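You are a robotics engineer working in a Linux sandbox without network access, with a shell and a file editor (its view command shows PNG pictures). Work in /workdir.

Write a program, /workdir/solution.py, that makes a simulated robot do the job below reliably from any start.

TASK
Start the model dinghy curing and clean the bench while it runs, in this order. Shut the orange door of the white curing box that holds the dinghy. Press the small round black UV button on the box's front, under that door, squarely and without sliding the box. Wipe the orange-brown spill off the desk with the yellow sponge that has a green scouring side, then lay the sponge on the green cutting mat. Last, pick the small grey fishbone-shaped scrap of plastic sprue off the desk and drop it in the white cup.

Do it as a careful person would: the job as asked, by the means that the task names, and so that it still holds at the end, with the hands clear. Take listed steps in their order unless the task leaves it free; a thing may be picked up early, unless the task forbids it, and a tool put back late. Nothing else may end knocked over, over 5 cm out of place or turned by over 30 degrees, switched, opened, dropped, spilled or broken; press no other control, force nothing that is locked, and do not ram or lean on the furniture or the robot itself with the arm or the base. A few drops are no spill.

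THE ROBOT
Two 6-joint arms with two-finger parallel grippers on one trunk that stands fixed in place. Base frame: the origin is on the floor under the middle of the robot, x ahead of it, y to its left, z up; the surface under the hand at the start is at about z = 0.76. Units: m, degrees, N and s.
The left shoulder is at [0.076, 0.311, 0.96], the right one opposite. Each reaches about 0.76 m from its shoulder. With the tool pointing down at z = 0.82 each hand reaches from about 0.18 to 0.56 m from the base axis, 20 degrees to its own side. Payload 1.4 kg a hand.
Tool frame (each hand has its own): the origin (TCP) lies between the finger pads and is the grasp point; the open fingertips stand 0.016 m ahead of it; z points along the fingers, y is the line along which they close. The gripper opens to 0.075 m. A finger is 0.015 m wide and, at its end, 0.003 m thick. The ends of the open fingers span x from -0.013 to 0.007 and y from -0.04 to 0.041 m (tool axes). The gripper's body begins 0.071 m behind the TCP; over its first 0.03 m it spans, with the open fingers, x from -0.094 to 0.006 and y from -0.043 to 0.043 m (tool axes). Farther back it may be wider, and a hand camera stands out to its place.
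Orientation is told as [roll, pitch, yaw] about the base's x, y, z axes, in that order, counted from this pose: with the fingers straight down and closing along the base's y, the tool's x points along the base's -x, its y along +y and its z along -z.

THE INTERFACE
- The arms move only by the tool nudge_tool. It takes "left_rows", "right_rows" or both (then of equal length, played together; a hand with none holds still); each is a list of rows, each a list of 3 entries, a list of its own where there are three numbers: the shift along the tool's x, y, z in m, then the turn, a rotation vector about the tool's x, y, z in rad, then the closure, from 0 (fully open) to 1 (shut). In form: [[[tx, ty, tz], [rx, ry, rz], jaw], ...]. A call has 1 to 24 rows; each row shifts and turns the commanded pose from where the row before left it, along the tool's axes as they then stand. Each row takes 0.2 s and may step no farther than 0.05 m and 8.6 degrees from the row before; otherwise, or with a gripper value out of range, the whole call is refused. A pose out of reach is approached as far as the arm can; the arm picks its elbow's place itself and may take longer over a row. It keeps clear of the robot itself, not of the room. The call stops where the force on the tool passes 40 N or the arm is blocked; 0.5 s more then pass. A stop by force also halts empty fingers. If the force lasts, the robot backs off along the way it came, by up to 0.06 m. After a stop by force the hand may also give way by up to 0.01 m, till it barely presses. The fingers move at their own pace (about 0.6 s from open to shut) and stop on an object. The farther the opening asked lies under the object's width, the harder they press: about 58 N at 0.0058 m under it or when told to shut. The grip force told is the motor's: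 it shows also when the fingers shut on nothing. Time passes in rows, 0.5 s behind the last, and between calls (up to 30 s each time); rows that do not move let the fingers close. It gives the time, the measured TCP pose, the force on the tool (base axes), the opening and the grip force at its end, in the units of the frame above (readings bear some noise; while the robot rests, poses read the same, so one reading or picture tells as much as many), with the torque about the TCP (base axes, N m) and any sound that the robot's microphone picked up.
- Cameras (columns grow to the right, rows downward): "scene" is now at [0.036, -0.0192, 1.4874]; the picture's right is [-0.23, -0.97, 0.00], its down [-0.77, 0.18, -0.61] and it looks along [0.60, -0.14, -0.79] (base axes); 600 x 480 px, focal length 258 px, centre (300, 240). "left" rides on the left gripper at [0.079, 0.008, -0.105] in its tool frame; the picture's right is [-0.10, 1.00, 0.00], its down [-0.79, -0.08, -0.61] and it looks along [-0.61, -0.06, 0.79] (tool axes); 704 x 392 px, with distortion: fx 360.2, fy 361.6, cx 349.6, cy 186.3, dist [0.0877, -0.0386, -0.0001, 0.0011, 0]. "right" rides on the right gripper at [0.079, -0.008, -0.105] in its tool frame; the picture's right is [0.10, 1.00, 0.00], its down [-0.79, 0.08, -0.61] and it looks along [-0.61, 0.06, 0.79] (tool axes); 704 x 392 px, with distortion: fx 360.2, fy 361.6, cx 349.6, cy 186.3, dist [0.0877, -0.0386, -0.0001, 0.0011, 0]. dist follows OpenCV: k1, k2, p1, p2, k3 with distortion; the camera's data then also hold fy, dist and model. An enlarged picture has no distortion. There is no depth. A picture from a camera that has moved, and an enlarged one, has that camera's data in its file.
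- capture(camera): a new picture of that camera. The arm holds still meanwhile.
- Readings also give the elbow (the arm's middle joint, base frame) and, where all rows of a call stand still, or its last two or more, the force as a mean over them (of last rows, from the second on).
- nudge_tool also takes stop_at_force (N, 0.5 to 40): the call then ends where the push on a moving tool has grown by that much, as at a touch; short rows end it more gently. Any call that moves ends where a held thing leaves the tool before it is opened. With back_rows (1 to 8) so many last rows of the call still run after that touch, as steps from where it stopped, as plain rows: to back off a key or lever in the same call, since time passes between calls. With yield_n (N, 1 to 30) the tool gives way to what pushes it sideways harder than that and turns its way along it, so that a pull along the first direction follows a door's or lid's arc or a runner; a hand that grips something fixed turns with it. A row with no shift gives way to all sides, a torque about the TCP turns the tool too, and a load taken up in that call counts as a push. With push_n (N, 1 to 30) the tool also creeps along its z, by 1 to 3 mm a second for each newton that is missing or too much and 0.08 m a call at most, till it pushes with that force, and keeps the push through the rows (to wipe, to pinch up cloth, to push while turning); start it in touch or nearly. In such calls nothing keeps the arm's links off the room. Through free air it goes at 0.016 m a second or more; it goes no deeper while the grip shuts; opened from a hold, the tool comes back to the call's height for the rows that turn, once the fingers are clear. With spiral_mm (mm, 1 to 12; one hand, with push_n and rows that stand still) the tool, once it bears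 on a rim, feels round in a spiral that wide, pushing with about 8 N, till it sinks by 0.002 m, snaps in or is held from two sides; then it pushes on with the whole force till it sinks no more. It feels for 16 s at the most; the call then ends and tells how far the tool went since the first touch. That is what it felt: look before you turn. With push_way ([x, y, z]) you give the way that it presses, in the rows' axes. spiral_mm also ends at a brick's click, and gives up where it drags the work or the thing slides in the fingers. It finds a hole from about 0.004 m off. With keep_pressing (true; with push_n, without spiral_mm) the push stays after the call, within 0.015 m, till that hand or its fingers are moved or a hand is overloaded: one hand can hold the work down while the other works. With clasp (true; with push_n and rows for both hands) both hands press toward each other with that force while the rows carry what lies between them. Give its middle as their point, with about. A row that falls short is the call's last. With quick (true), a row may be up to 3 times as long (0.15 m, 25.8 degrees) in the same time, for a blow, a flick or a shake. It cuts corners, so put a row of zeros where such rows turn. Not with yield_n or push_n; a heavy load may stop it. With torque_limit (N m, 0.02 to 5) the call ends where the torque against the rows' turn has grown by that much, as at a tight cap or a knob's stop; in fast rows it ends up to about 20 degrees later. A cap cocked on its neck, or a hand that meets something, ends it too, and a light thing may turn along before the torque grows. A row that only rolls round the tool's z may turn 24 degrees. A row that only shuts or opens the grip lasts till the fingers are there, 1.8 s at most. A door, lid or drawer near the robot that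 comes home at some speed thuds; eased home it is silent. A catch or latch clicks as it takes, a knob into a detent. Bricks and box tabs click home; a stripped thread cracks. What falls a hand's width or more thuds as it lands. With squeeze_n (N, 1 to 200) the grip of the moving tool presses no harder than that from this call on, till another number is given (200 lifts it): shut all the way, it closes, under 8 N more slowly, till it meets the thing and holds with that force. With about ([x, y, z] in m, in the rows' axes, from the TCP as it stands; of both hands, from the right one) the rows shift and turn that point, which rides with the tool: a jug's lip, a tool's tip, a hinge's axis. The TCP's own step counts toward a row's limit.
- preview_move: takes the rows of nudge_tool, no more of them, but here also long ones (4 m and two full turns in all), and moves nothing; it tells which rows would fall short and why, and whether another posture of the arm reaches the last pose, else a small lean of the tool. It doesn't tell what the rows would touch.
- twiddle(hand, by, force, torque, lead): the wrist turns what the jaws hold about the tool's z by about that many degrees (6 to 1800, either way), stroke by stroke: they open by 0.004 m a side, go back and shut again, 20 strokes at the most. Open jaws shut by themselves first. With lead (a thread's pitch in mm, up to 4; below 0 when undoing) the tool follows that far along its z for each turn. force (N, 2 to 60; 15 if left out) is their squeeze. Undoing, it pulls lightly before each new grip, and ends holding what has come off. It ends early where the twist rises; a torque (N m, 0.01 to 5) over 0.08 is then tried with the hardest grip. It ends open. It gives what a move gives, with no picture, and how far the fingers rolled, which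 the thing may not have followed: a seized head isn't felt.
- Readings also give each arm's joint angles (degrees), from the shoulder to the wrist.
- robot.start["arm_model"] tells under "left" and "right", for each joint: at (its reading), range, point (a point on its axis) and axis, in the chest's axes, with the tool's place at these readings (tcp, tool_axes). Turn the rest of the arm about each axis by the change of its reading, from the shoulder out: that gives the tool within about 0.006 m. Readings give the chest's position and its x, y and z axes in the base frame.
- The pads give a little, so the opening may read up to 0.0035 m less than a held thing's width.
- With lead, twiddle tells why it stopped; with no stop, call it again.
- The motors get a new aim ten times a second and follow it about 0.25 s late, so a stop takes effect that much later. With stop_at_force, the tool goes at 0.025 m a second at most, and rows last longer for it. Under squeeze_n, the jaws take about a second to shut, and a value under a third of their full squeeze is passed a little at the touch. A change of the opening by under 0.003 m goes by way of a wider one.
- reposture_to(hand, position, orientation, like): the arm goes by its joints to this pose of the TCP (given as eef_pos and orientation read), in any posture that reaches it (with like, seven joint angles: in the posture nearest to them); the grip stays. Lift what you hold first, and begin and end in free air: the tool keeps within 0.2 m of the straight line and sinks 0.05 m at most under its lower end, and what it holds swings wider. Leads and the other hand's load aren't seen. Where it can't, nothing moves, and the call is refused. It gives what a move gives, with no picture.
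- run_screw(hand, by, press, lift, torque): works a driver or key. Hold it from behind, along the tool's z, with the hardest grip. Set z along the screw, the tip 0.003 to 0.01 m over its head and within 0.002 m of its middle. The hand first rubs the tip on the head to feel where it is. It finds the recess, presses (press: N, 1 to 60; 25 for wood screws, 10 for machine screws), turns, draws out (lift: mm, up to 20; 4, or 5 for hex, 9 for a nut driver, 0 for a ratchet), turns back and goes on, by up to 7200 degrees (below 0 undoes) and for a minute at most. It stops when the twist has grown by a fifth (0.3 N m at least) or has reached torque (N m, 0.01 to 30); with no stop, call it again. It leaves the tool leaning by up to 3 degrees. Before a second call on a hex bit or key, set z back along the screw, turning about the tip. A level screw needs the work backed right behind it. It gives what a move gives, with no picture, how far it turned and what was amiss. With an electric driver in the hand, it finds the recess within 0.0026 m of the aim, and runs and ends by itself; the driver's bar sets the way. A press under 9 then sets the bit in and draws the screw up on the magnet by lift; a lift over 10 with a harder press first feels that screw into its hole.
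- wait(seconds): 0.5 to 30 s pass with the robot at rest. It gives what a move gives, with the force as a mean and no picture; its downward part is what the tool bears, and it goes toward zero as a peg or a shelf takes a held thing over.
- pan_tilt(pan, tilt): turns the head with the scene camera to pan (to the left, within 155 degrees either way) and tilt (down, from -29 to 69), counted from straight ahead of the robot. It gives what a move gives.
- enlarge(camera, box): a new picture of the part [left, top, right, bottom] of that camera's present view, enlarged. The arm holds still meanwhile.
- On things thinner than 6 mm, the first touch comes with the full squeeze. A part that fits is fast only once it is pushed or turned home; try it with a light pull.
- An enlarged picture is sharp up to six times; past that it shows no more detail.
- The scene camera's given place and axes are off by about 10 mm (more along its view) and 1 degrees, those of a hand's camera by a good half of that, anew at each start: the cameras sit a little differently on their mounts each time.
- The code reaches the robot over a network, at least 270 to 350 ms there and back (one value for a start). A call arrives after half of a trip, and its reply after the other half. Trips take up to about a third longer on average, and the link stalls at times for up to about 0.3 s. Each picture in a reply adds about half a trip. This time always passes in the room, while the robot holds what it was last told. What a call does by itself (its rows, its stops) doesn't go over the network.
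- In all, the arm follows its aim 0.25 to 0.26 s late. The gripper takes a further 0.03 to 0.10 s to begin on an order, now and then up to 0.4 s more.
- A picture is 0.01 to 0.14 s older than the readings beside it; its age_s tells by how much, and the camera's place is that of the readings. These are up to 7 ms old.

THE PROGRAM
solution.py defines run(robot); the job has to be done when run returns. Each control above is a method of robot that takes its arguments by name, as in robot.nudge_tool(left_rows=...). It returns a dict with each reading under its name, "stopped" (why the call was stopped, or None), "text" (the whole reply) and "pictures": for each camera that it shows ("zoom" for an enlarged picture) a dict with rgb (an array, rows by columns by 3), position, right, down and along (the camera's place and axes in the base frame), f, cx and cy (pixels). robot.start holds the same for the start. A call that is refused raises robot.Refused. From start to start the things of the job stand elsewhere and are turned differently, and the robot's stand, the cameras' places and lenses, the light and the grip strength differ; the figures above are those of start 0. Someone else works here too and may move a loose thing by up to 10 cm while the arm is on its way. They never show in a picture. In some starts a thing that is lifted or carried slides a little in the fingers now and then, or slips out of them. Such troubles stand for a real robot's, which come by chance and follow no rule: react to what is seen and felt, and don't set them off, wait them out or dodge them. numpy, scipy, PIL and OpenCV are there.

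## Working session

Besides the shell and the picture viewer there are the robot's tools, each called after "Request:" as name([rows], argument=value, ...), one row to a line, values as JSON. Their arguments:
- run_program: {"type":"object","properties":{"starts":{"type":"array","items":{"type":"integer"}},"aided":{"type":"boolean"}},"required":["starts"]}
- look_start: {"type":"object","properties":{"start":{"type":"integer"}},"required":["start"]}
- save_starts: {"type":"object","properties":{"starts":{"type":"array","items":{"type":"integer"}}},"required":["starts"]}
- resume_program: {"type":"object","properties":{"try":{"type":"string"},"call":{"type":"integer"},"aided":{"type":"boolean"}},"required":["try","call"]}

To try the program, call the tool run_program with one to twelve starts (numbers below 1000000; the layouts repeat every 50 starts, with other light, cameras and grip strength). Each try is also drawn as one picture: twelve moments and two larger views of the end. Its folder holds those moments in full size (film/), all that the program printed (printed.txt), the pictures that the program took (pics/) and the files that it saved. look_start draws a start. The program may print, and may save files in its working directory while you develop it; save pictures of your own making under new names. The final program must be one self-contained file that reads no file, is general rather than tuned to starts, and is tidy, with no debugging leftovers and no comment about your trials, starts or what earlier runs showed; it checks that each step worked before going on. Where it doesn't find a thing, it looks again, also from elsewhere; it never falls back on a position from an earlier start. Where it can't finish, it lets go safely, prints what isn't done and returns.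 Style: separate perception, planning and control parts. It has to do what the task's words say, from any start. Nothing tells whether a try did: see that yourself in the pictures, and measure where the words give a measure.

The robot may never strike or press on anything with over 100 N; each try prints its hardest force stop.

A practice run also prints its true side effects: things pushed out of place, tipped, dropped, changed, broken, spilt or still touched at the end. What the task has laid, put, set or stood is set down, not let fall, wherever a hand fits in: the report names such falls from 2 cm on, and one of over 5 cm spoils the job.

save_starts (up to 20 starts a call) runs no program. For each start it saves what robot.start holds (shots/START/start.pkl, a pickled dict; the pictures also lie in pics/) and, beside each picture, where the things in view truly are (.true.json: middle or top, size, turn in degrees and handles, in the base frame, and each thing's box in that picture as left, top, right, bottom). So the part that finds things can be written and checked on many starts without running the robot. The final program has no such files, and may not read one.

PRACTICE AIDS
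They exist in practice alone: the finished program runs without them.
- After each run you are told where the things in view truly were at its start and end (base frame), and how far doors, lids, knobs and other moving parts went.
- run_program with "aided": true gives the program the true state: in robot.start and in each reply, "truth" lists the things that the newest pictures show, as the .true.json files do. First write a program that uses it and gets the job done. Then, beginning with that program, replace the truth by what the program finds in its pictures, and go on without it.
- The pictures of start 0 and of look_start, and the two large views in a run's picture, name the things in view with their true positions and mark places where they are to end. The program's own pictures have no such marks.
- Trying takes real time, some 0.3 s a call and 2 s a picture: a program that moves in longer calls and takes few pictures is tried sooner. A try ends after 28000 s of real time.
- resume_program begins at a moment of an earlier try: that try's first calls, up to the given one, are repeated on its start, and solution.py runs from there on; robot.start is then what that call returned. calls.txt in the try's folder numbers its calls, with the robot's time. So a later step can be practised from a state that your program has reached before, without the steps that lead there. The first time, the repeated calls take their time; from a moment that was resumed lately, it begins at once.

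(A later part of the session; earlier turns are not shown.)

View /workdir/dev/h.png

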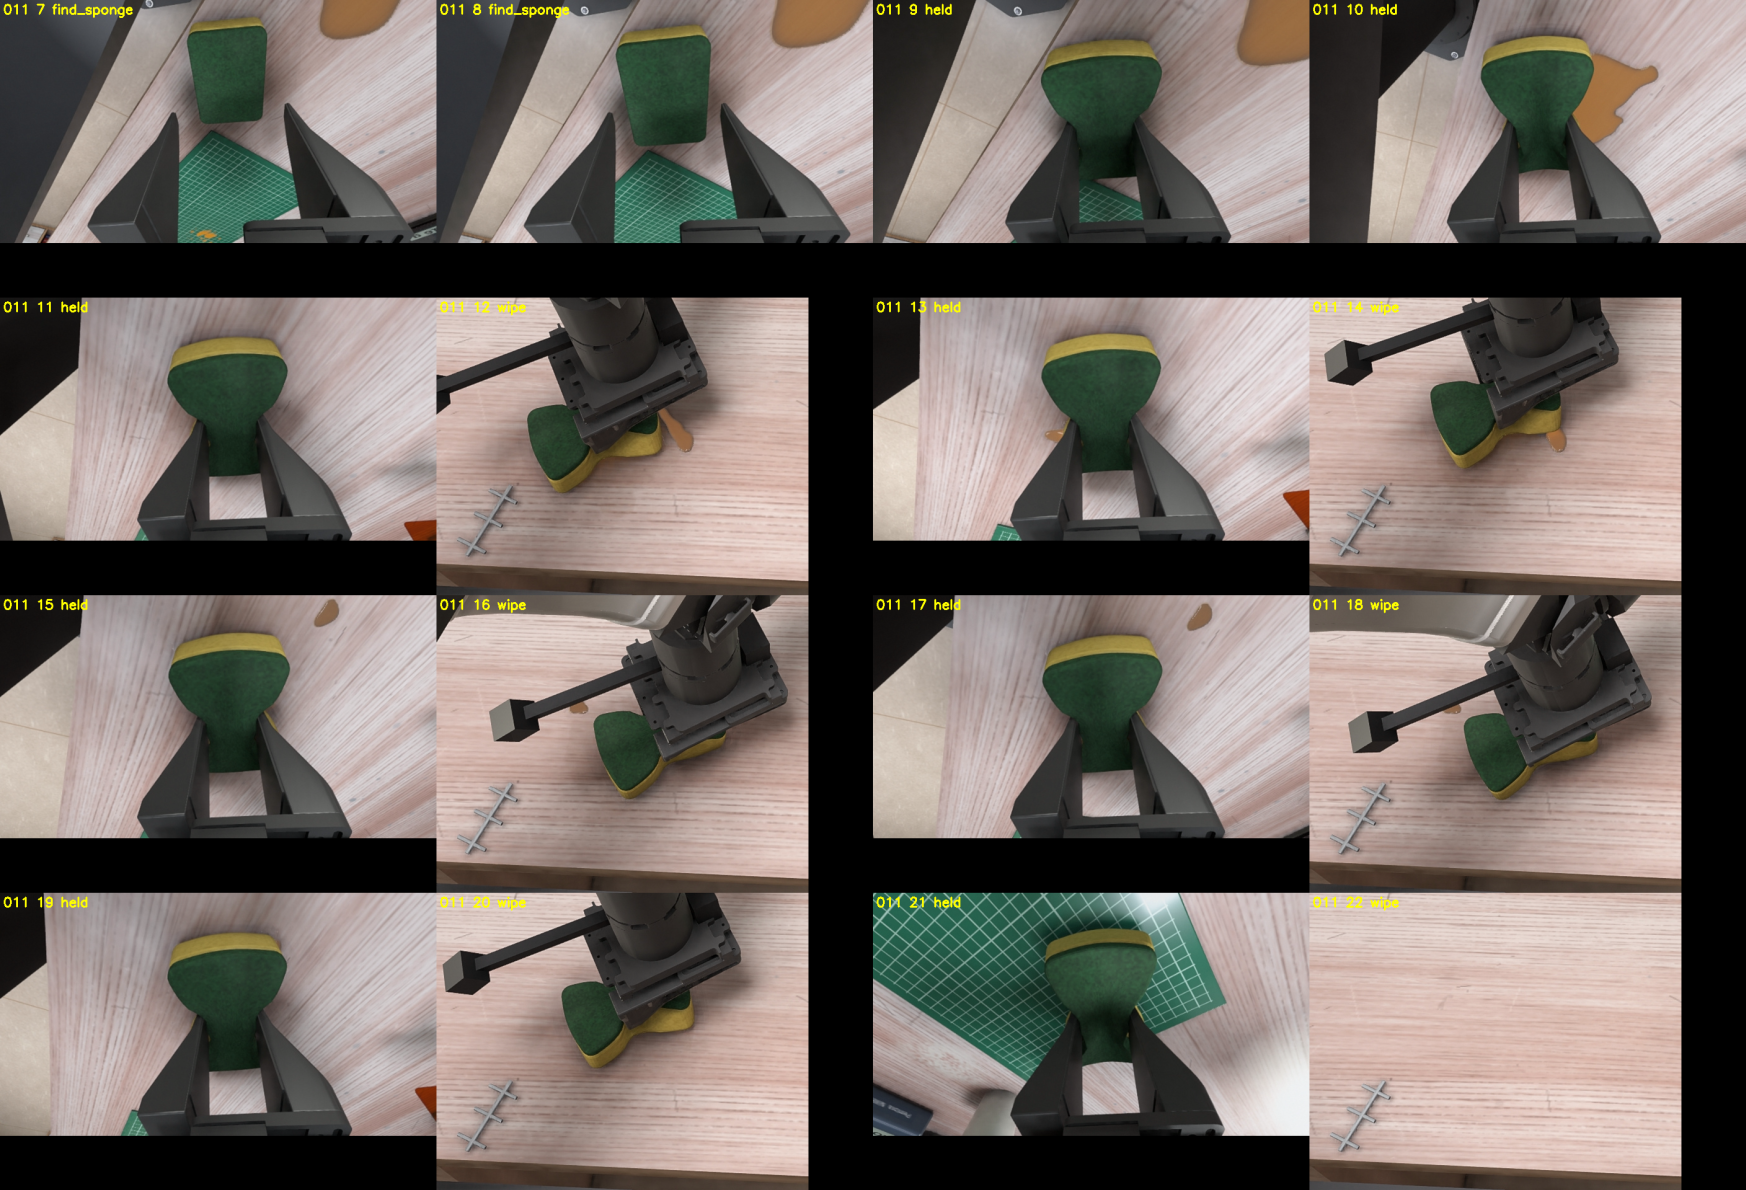

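```bash
cd /workdir; ls; ls dev src; wc -l src/*.py; cat src/a_head.py
```

```text
dev
pics
runs
shots
solution.py
src
start0
dev:
_lib.py
a2.py
a3.py
a4.py
a5.py
a6.py
a7.py
arms.pkl
base0.py
base1.py
build.sh
cal.pkl
cal2.pkl
data.py
e2.py
e3.py
e4.py
e5.py
e6.py
e7.py
h.png
h2.png
harness.py
heads.pkl
k1.py
kin0.py
lay.py
m0.png
m1.png
m2.png
m3.png
matfit.py
p1.py
p10.py
p11.py
p12.py
p13.py
p2.py
p3.py
p4.py
p5.py
p6.py
p7.py
p8.py
p9.py
sheet.py
show.py
tab.py
tips.py
xlog.py

src:
a_head.py
b_percep.py
c_plan.py
d_ctrl.py
e_job.py
  105 src/a_head.py
  382 src/b_percep.py
  466 src/c_plan.py
  134 src/d_ctrl.py
  192 src/e_job.py
 1279 total
"""Start the curing box and clean the bench.

The head camera maps the desk, each arm is calibrated on the cutting mat, and
every grasp or press is aimed once more through the camera of its own hand.

Parts: geometry, perception, planning, control, and the job that uses them.
Units are metres, degrees and newtons. Poses are 4 x 4 matrices in the base frame.
"""
import copy
import itertools
from dataclasses import dataclass, field

import cv2
import numpy as np
from scipy.optimize import least_squares
from scipy.spatial.transform import Rotation

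# =============================================================================
# Geometry
# =============================================================================

UP = np.array([0.0, 0.0, 1.0])
DESK_Z = 0.76

# Sizes of the things. Each has its own frame on the desk, with z up.
MAT_SIZE = np.array([0.22, 0.30, 0.003])
SPONGE_SIZE, SCOURER_THICKNESS = np.array([0.092, 0.062, 0.032]), 0.006
SPRUE_LENGTH = 0.06
CUP_RADIUS, CUP_FOOT_RADIUS, CUP_HEIGHT = 0.028, 0.0225, 0.06
# The box's frame is under the middle of its front, with x pointing into it.
BOX_SIZE = np.array([0.18, 0.20, 0.19])
BUTTON, BUTTON_RADIUS = np.array([-0.004, -0.065, 0.027]), 0.0088
DISPLAY, DISPLAY_HALF = np.array([0.0, 0.01, 0.031]), np.array([0.0295, 0.0105])
HINGE = np.array([-0.003, 0.101, 0.0])
DOOR_WIDTH, DOOR_BOTTOM = 0.20, 0.052

# The point between the ends of the fingers, in the tool frame.
FINGERTIP = np.array([0.004, 0.0, 0.016])
FULL_OPENING = 0.075
TOOL_DOWN = np.diag([-1.0, 1.0, -1.0])


class Trouble(Exception):
    """A step of the job could not be done."""


def rotation(axes, angles):
    return Rotation.from_euler(axes, angles, degrees=True).as_matrix()


def rigid(turn, place):
    """Poses from rotation matrices and positions (both may be stacked)."""
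    turn, place = np.asarray(turn), np.asarray(place)
    pose = np.zeros(np.broadcast_shapes(turn.shape[:-2], place.shape[:-1]) + (4, 4))
    pose[..., :3, :3], pose[..., :3, 3], pose[..., 3, 3] = turn, place, 1.0
    return pose


def on_desk(x, y, yaw=0.0, z=DESK_Z):
    return rigid(rotation("z", yaw), [x, y, z])


def apply(pose, points):
    return np.asarray(points) @ pose[:3, :3].T + pose[:3, 3]


def shifted(pose, shift):
    return rigid(pose[..., :3, :3], pose[..., :3, 3] + shift)


def yaw_of(pose):
    return np.degrees(np.arctan2(pose[1, 0], pose[0, 0]))


def direction(heading):
    return np.array([np.cos(np.radians(heading)), np.sin(np.radians(heading)), 0.0])


def apart(first, second):
    """Distance along the desk between two poses."""
    return np.linalg.norm(first[:2, 3] - second[:2, 3])


def tool_pose(point, heading, tilt, roll=0.0, tool_point=(0.0, 0.0, 0.0)):
    """Pose with tool_point at point, the fingers leaning by tilt from straight down toward heading."""
    angles = np.stack(np.broadcast_arrays(heading, np.negative(tilt), roll), -1)
    turn = rotation("ZYZ", angles.reshape(-1, 3)).reshape(angles.shape + (3,)) @ TOOL_DOWN
    return rigid(turn, point - turn @ np.asarray(tool_point))


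def between(start, end, step=0.02, turn_step=4.0):
    """Poses along the straight way from start (left out) to end."""
    turn = Rotation.from_matrix(start[:3, :3].T @ end[:3, :3]).as_rotvec(degrees=True)
    shift = end[:3, 3] - start[:3, 3]
    count = int(np.ceil(max(np.linalg.norm(shift) / step, np.linalg.norm(turn) / turn_step, 1.0)))
    part = np.arange(1, count + 1)[:, None] / count
    return rigid(start[:3, :3] @ Rotation.from_rotvec(part * turn, degrees=True).as_matrix(),
                 start[:3, 3] + part * shift)


def door_pose(box, angle):
    """Frame at the hinge: the door runs along -y and its outer face looks along -x."""
    return box @ rigid(rotation("z", -angle), HINGE)
```

```bash
cd /workdir; cat src/b_percep.py
```

```text
# =============================================================================
# Perception
# =============================================================================

def camera_pose(picture):
    return rigid(np.column_stack([picture["right"], picture["down"], picture["along"]]), picture["position"])


def ramp(values, zero, one):
    return np.clip((values - zero) / (one - zero), 0.0, 1.0)


def grid(*axes):
    return np.stack(np.meshgrid(*axes, indexing="ij"), -1)


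def pick(image, pixels, outside=0.0):
    """Values of an image at an array of pixels (two axes, then column and row)."""
    return cv2.remap(np.asarray(image, np.float32), np.asarray(pixels, np.float32), None, cv2.INTER_LINEAR,
                     borderMode=cv2.BORDER_CONSTANT, borderValue=outside)


def meet_level(camera, rays, height):
    """Where rays of a camera meet the level plane at that height."""
    way = rays @ camera[:3, :3].T
    return camera[:3, 3] + way * ((height - camera[2, 3]) / np.minimum(way[..., 2:], -1e-3))


def largest_patch(mask):
    count, labels, stats, _ = cv2.connectedComponentsWithStats(mask.astype(np.uint8))
    return labels == 1 + np.argmax(stats[1:, cv2.CC_STAT_AREA]) if count > 1 else mask.astype(bool)


class View:
    """A picture and its camera's pose. Colours are logarithms, counted from the desk's wood."""

    def __init__(self, picture, pose):
        self.pose, self.rgb = pose, np.asarray(picture["rgb"])
        self.focal = np.array([picture["f"], picture.get("fy", picture["f"])])
        self.centre = np.array([picture["cx"], picture["cy"]]) - 0.5
        self.lens = np.array(picture.get("dist", np.zeros(5)), float)
        red, green, blue = np.moveaxis(np.log(cv2.GaussianBlur(self.rgb.astype(np.float32), (0, 0), 0.6) + 8), -1, 0)
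        colours = np.stack([(red + green + blue) / 3, green - red, blue - green])
        desk = grid(np.arange(0.22, 0.75, 0.005), np.arange(-0.5, 0.33, 0.005), [DESK_Z])[:, :, 0]
        seen = np.array([self.sample(channel, desk).ravel() for channel in colours]).T
        seen = seen[(seen[:, 1] < -0.02) & (seen[:, 2] > -0.3) & (seen[:, 0] > 4.3)]
        wood = np.median(seen, axis=0) if len(seen) > 30 else np.array([5.15, -0.13, -0.04])
        self.light, self.green, self.blue = colours - wood[:, None, None].astype(np.float32)

    def seen_from(self, pose):
        other = copy.copy(self)
        other.pose = pose
        return other

    def project(self, points):
        """Pixels (column, row) of points; far outside the picture for those behind the camera."""
        local = (np.asarray(points) - self.pose[:3, 3]) @ self.pose[:3, :3]
        flat = np.clip(local[..., :2] / np.maximum(local[..., 2:], 1e-6), -1.3, 1.3)
        square = (flat ** 2).sum(-1, keepdims=True)
        return self.centre + self.focal * flat * (1 + square * (self.lens[0] + square * self.lens[1]))

    def rays(self, pixels):
        """Directions of pixels in the camera's own axes."""
        flat = bent = (np.asarray(pixels) - self.centre) / self.focal
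        for _ in range(5):
            square = (flat ** 2).sum(-1, keepdims=True)
            flat = bent / (1 + square * (self.lens[0] + square * self.lens[1]))
        return np.concatenate([flat, np.ones_like(flat[..., :1])], -1)

    def sample(self, image, points, outside=0.0):
        return pick(image, self.project(points), outside)


# ---- The mat, and calibration on it -----------------------------------------

def mat_outline(view):
    """Rays to points on the mat's edge, where it borders on bare wood."""
    teal = (view.green > 0.3) & (view.green + 2.8 * view.blue > 0.0) & (view.blue < 0.08)
    teal = cv2.morphologyEx(teal.astype(np.uint8), cv2.MORPH_CLOSE, np.ones((3, 3), np.uint8))
    patch = largest_patch(cv2.morphologyEx(teal, cv2.MORPH_OPEN, np.ones((3, 3), np.uint8)))
    if patch.sum() < 1500:
        raise Trouble("the mat is not to be seen")
    contours, _ = cv2.findContours(patch.astype(np.uint8), cv2.RETR_EXTERNAL, cv2.CHAIN_APPROX_NONE)
    edge = max(contours, key=len)[:, 0].astype(float)
    along = np.roll(edge, -5, 0) - np.roll(edge, 5, 0)
    outward = np.c_[-along[:, 1], along[:, 0]] / np.maximum(np.linalg.norm(along, axis=1, keepdims=True), 1)
    steps = np.arange(-3.5, 3.6, 0.5)
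    across = edge[:, None] + steps[:, None] * outward[:, None]
    red = pick(view.rgb[..., 0], across)
    rise = np.clip(np.diff(red), 0, None) ** 2
    middle = rise @ (steps[1:] - 0.25) / (rise.sum(1) + 1e-6)
    green, blue, light = (pick(image, across, 9.0)[:, -1] for image in (view.green, view.blue, view.light))
    on_wood = (np.abs(green) < 0.15) & (np.abs(blue) < 0.15) & (np.abs(light) < 0.45)
    if on_wood.sum() < 100:
        raise Trouble("the mat's edge is not to be seen")
    return view.rays((edge + middle[:, None] * outward)[on_wood][::3])


def mat_misfit(rays, camera, mat):
    """How far outside the mat's outline each ray passes."""
    local = np.linalg.inv(mat) @ camera
    return np.minimum(*((np.abs(meet_level(local, rays, height)[:, :2]) - MAT_SIZE[:2] / 2).max(1)
                        for height in (0.0, MAT_SIZE[2])))


def fit(misfit, spread):
    """Unknowns, each expected within its spread of zero, that bring most of the misfits (m) to zero."""
    unknowns = np.zeros(len(spread))
    for tolerance in (0.02, 0.004, 0.001):
        def residuals(change):
            scaled = misfit((unknowns + change) * spread) / tolerance
            return np.r_[np.sign(scaled) * np.sqrt(np.log1p(scaled ** 2)) * 12 / np.sqrt(len(scaled)),
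                         unknowns + change]
        unknowns = unknowns + least_squares(residuals, np.zeros(len(spread)), max_nfev=30).x
    return unknowns * spread, np.median(np.abs(misfit(unknowns * spread)))


def rough_mat(view):
    points = meet_level(view.pose, mat_outline(view), DESK_Z)
    (x, y), sides, angle = cv2.minAreaRect(points[:, :2].astype(np.float32))
    return on_desk(x, y, (angle + 90.0 * (sides[0] > sides[1]) + 90.0) % 180.0 - 90.0)


def calibrate_head(view, mat):
    """The camera's true pose within its told one, and the mat's pose."""
    def poses(unknowns):
        return (rigid(rotation("xyz", unknowns[:3]), unknowns[3:6]), mat @ on_desk(*unknowns[6:], z=0.0))

    def misfit(unknowns):
        correction, moved_mat = poses(unknowns)
        return mat_misfit(rays, view.pose @ correction, moved_mat)

    rays = mat_outline(view)
    unknowns, error = fit(misfit, np.array([1.0, 1.0, 1.0, 0.01, 0.01, 0.02, 0.2, 0.2, 20.0]))
    if error > 0.0015:
        raise Trouble("the green patch is not shaped like the mat")
    return poses(unknowns)


# ---- Things, found by laying probe points of their shape over the picture -----

def placed(points, places):
    """Points of a thing's frame, for each of the places (x, y, z, yaw)."""
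    cos, sin = np.cos(np.radians(places[:, 3:])), np.sin(np.radians(places[:, 3:]))
    x, y, z = np.asarray(points).T
    return np.stack([cos * x - sin * y, sin * x + cos * y, z + 0 * cos], -1) + places[:, None, :3]


def spots(around, reach, step):
    """A square grid of points on the desk."""
    offsets = np.arange(-reach, reach + step / 2, step)
    return grid(around[0] + offsets, around[1] + offsets, [DESK_Z])[:, :, 0]


def turned_places(points, yaws):
    return np.c_[np.repeat(points, len(yaws), 0), np.tile(yaws, len(points))]


def best_place(view, score, places, step, turn_step, near=False):
    """The pose that scores best, and its score: first among the places, then on ever finer grids.

    From near by a thing's size tells its distance, so its height is left free.
    """
    if not len(places):
        return None, -np.inf
    scores = np.concatenate([score(places[first:first + 2000]) for first in range(0, len(places), 2000)])
    place = places[np.argmax(scores)]
    sight = (place[:3] - view.pose[:3, 3]) / np.linalg.norm(place[:3] - view.pose[:3, 3])
    axes = [view.pose[:3, 0], np.cross(sight, view.pose[:3, 0]), 3 * sight] if near else np.eye(3)[:2]
    axes = [[*(step * axis), 0.0] for axis in axes] + [[0.0, 0.0, 0.0, turn_step]] * (turn_step > 0)
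    counts = grid(*[np.arange(-2, 3)] * len(axes)).reshape(-1, len(axes))
    moves = counts[np.argsort(np.abs(counts).sum(1))] @ axes
    for scale in (1.0, 1.0, 0.5, 0.5, 0.25, 0.12):
        scores = score(place + scale * moves)
        place = place + scale * moves[np.argmax(scores)]
    return on_desk(place[0], place[1], place[3], place[2]), scores.max()


def contrast(view, image, inside, outside, places):
    """By how much the image is brighter at each inside probe than at its outside partner."""
    return np.nan_to_num(view.sample(image, placed(inside, places), np.nan)
                         - view.sample(image, placed(outside, places), np.nan))


def rectangle_probes(half, margin):
    """Points along the sides of a rectangle that is grown by margin; the corners are left out."""
    along = np.linspace(-0.75, 0.75, 7)
    return np.array([point for sign in (-1, 1) for part in along
                     for point in ([sign * (half[0] + margin), part * half[1], 0.0],
                                   [part * half[0], sign * (half[1] + margin), 0.0])])


def find_sponge(view, around, reach, near=False):
    """The sponge, by the outline of its green side."""
    green = ramp(view.green, 0.15, 0.4) * ramp(view.green + 2.8 * view.blue, 0.05, -0.1)
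    margins, top = (0.0008, 0.002, 0.005), SPONGE_SIZE[2] * UP
    inside, outside = (np.vstack([rectangle_probes(SPONGE_SIZE / 2, sign * margin) + top for margin in margins])
                       for sign in (-1, 1))

    def greenness(points, places):
        return np.minimum(*(view.sample(green, placed(points - drop * UP, places), np.nan)
                            for drop in (0.0, SCOURER_THICKNESS)))

    def score(places):
        return np.nan_to_num(greenness(inside, places) - greenness(outside, places)).mean(1)

    points = spots(around, reach, 0.005)
    points = points[view.sample(green, points + top) > 0.5]
    pose, value = best_place(view, score, turned_places(points, np.arange(-90, 90, 10)), 0.002, 4.0, near)
    return pose if value > 0.45 else None


def find_sprue(view, around, reach, near=False):
    """The sprue: a spine and three ribs that are bluer than the wood on both their sides."""
    cool = np.clip(view.green + view.blue, -0.1, 0.3)
    spine = [(x, 0.0, 0.002) for x in (-0.027, -0.016, -0.011, -0.006, 0.006, 0.01, 0.014, 0.027)]
    ribs = [(x, y, 0.002) for x in (-0.021, 0.0, 0.021) for y in (-0.011, -0.006, 0.006, 0.011)]
    bones = np.array(spine + ribs)
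    aside = np.array([(0.0, 0.004, 0.0)] * len(spine) + [(0.004, 0.0, 0.0)] * len(ribs))

    def score(places):
        on, left, right = (view.sample(cool, placed(bones + side * aside, places)) for side in (0, -1, 1))
        ridge = on - np.maximum(left, right)
        return (np.minimum(ridge, 0.06) + 0.3 * ridge).mean(1)

    points = spots(around, reach, 0.0015)
    level = view.sample(cool, points + 0.002 * UP)
    wood = (np.abs(view.green) < 0.2) & (view.light > (-1.5 if near else -0.6))
    bare = cv2.blur(view.sample(wood, points), (21, 21)) > 0.7
    stands_out = np.where(bare, cv2.blur(level, (3, 3)) - cv2.blur(level, (13, 13)), -1.0)
    points = points.reshape(-1, 3)[np.argsort(-stands_out.ravel())[:1200]]
    pose, value = best_place(view, score, turned_places(points, np.arange(-90, 90, 5)), 0.001, 2.0, near)
    return pose if value > 0.05 else None


def cup_probes(elevation):
    """The cup as seen along +x from above: its outline and its rim, each as points with outward normals."""
    sight = np.array([np.cos(elevation), 0.0, -np.sin(elevation)])

    def arc(radius, height, first, last, count):
        out = np.array([direction(angle) for angle in np.linspace(first, last, count)])
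        normals = np.cross(sight, np.cross(UP, out))
        return np.stack([radius * out + height * UP, normals / np.linalg.norm(normals, axis=1, keepdims=True)])

    walls = [arc(CUP_FOOT_RADIUS + part * (CUP_RADIUS - CUP_FOOT_RADIUS), part * CUP_HEIGHT, -90, 90, 2)
             for part in np.linspace(0.05, 0.85, 7)]
    outline = [arc(CUP_RADIUS, CUP_HEIGHT, -75, 75, 9), arc(CUP_FOOT_RADIUS, 0.0, 120, 240, 5), *walls]
    return np.concatenate(outline, 1), arc(CUP_RADIUS - 0.0007, CUP_HEIGHT, 0, 345, 24)


def find_cup(view, around, reach, near=False):
    """The cup: an even grey shape whose rim, seen from above, is a bright ring."""
    eye = view.pose[:3, 3]
    grey = ramp(view.green, -0.06, 0.03) * ramp(view.green + view.blue, 0.34, 0.24) * ramp(view.light, -1.4, -1.0)
    tone = np.where(view.green + view.blue < 0.3, view.green, -0.1)
    points = spots(around, reach, 0.002)
    points = points[cv2.blur(view.sample(grey, points + 0.045 * UP), (11, 11)) > 0.6]
    if not len(points):
        return None
    sight = np.median(points, axis=0) + 0.04 * UP - eye
    elevation = np.arctan2(-sight[2], np.hypot(*sight[:2]))
    (edge, outward), (rim, rim_outward) = cup_probes(elevation)
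    body = np.array([(0.0, y, z) for y in (-0.018, 0.0, 0.018) for z in (0.012, 0.03, 0.048)])

    def score(places):
        places = np.c_[places[:, :3], np.degrees(np.arctan2(places[:, 1] - eye[1], places[:, 0] - eye[0]))]
        shade = np.abs(contrast(view, view.light, edge - 0.001 * outward, edge + 0.001 * outward, places))
        tint = contrast(view, tone, edge - 0.002 * outward, edge + 0.002 * outward, places)
        shine = contrast(view, view.light, rim, rim - 0.002 * rim_outward, places)
        parts = [np.clip(part, -1, 1).mean(1) for part in (shade / 0.15, tint / 0.07, shine / 0.12)]
        weights = [1.0, 1.0, ramp(elevation, 0.2, 0.7)]
        return np.average(parts, axis=0, weights=weights) * view.sample(grey, placed(body, places)).mean(1)

    pose, value = best_place(view, score, turned_places(points, [0.0]), 0.0015, 0.0, near)
    return pose if value > (0.4 if near else 0.5) else None


def button_probes(radius):
    return np.array([BUTTON + [0.002, radius * x, radius * y] for x, y, _ in map(direction, np.arange(0, 360, 30))])


def darkness(view, inside, outside, places):
    return np.clip(contrast(view, -view.light, inside, outside, places) / 0.6, -1.0, 1.0).mean(1)


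def find_box(view, around, reach):
    """The curing box, by its white roof with the dark gap under it, its display and its button."""
    white = ramp(view.green, 0.0, 0.04) * ramp(view.green, 0.26, 0.2) * ramp(view.light, -0.3, -0.1)
    roof = grid([0.01, 0.04], np.linspace(-0.085, 0.085, 5), [BOX_SIZE[2]]).reshape(-1, 3)
    eaves = grid([0.0], np.linspace(-0.085, 0.085, 12), [BOX_SIZE[2] - 0.005]).reshape(-1, 3)

    def display(margin):
        return DISPLAY + rectangle_probes(DISPLAY_HALF, margin)[:, [2, 0, 1]]

    def score(places):
        total = 0.0
        for margin in (0.001, 0.003):
            total += (darkness(view, button_probes(BUTTON_RADIUS - margin), button_probes(BUTTON_RADIUS + margin), places)
                      + darkness(view, display(-margin), display(margin), places)
                      + darkness(view, eaves - margin * UP, eaves + margin * UP, places)) / 6
        return total * view.sample(white, placed(roof, places)).mean(1)

    points = spots(around, reach, 0.003)
    points = points[cv2.blur(view.sample(white, points + [0.025, 0.0, BOX_SIZE[2]]), (41, 9)) > 0.7]
    pose, value = best_place(view, score, turned_places(points, np.arange(-12, 13, 4)), 0.002, 2.0)
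    return pose if value > 0.25 else None


def find_door_angle(view, box):
    """How far the orange door stands open, by its free edge and its upper and lower edges."""
    orange = ramp(view.green, -0.2, -0.45)
    half = np.array([DOOR_WIDTH, BOX_SIZE[2] - DOOR_BOTTOM]) / 2
    angles = np.arange(-3.0, 112.0, 0.25)
    hinge = apply(box, HINGE)
    places = np.c_[np.tile(hinge, (len(angles), 1)), yaw_of(box) - angles]
    scores = 0.0
    for margin in (0.002, 0.005, 0.012):
        inside, outside = (rectangle_probes(half, sign * margin)[:, [2, 0, 1]] + [0, -half[0], DOOR_BOTTOM + half[1]]
                           for sign in (-1, 1))
        scores += contrast(view, orange, inside, outside, places).mean(1) / 3
    return angles[np.argmax(scores)] if scores.max() > 0.25 else None


def find_fingertips(views):
    """Pixels of the two open fingertips: the tops of the shapes that stay dark in all the views."""
    brightest = np.max([view.light + 0.8 * np.clip(np.abs(view.green - 0.1) - 0.1, 0.0, 1.0) for view in views], 0)
    tips, first_row = [], 90
    for left, right in ((190, 340), (370, 520)):
        window = np.exp(brightest[first_row:230, left:right])
        level = (np.percentile(window[70:], 10) + np.percentile(window[:40], 30)) / 2
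        finger = largest_patch(cv2.morphologyEx((window < level).astype(np.uint8), cv2.MORPH_OPEN, np.ones((3, 3))))
        end = np.argmax(finger.any(1)) + 6
        columns = np.nonzero(finger[:end])[1]
        tips.append((left + columns.mean(), first_row + end - 0.5 - len(columns) / 8.0))
    return np.array(tips)


def calibrate_mount(views, mount, opening):
    """The hand camera's true pose on the tool, from where it sees the fingertips; None if they don't fit."""
    tips = np.array([[0.0055, side * (opening / 2 + 0.002), 0.0148] for side in (-1, 1)])
    rays = views[0].rays(find_fingertips(views)) @ mount[:3, :3].T
    rays /= np.linalg.norm(rays, axis=1, keepdims=True)
    across = np.eye(3) - rays[:, :, None] * rays[:, None]
    place = np.linalg.lstsq(across.reshape(-1, 3), (across @ tips[..., None]).ravel(), rcond=None)[0]
    error = np.linalg.norm(across @ (tips - place)[..., None])
    if error > 0.002 or np.linalg.norm(place - mount[:3, 3]) > 0.03:
        return None
    return rigid(mount[:3, :3], place)


def calibrate_arm(side, sights, mount, mat):
    """The arm's true kinematics, from sights of the mat: pairs of joint angles and outline rays."""
    def misfit(unknowns):
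        arm = Arm(side, unknowns[:6], unknowns[6:])
        return np.concatenate([mat_misfit(rays, arm.pose(joints) @ mount, mat) for joints, rays in sights])

    unknowns, error = fit(misfit, np.array([1.0, 0.7, 0.7, 3.0, 3.0, 3.0, 0.012, 0.012, 0.012]))
    return Arm(side, unknowns[:6], unknowns[6:]) if error < 0.002 else None


def find_button(view, box):
    """The box's pose as it appears from near by, going by its button alone."""
    def score(places):
        return np.mean([darkness(view, button_probes(BUTTON_RADIUS - margin), button_probes(BUTTON_RADIUS + margin),
                                 places) for margin in (0.0005, 0.0015, 0.003)], axis=0)

    offsets = np.arange(-0.026, 0.0261, 0.001)
    points = apply(box, grid([0.0], offsets, offsets).reshape(-1, 3))
    pose, value = best_place(view, score, turned_places(points, [yaw_of(box)]), 0.001, 0.0, near=True)
    return pose if value > 0.5 else None


def spill_strength(view, points):
    """How much browner than the wood the desk is at the points: about 1 on the untouched spill."""
    brown = (view.green > -0.45) & (view.green < 0.3 * view.blue + 0.12) & (view.light > -0.8)
    return view.sample(-view.blue / 0.5 * brown, points)


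def find_spill(view, points):
    """Those of the grid's points that the largest brown patch covers."""
    wet = cv2.morphologyEx((spill_strength(view, points) > 0.4).astype(np.uint8), cv2.MORPH_OPEN, np.ones((3, 3)))
    return points[largest_patch(wet)]
```

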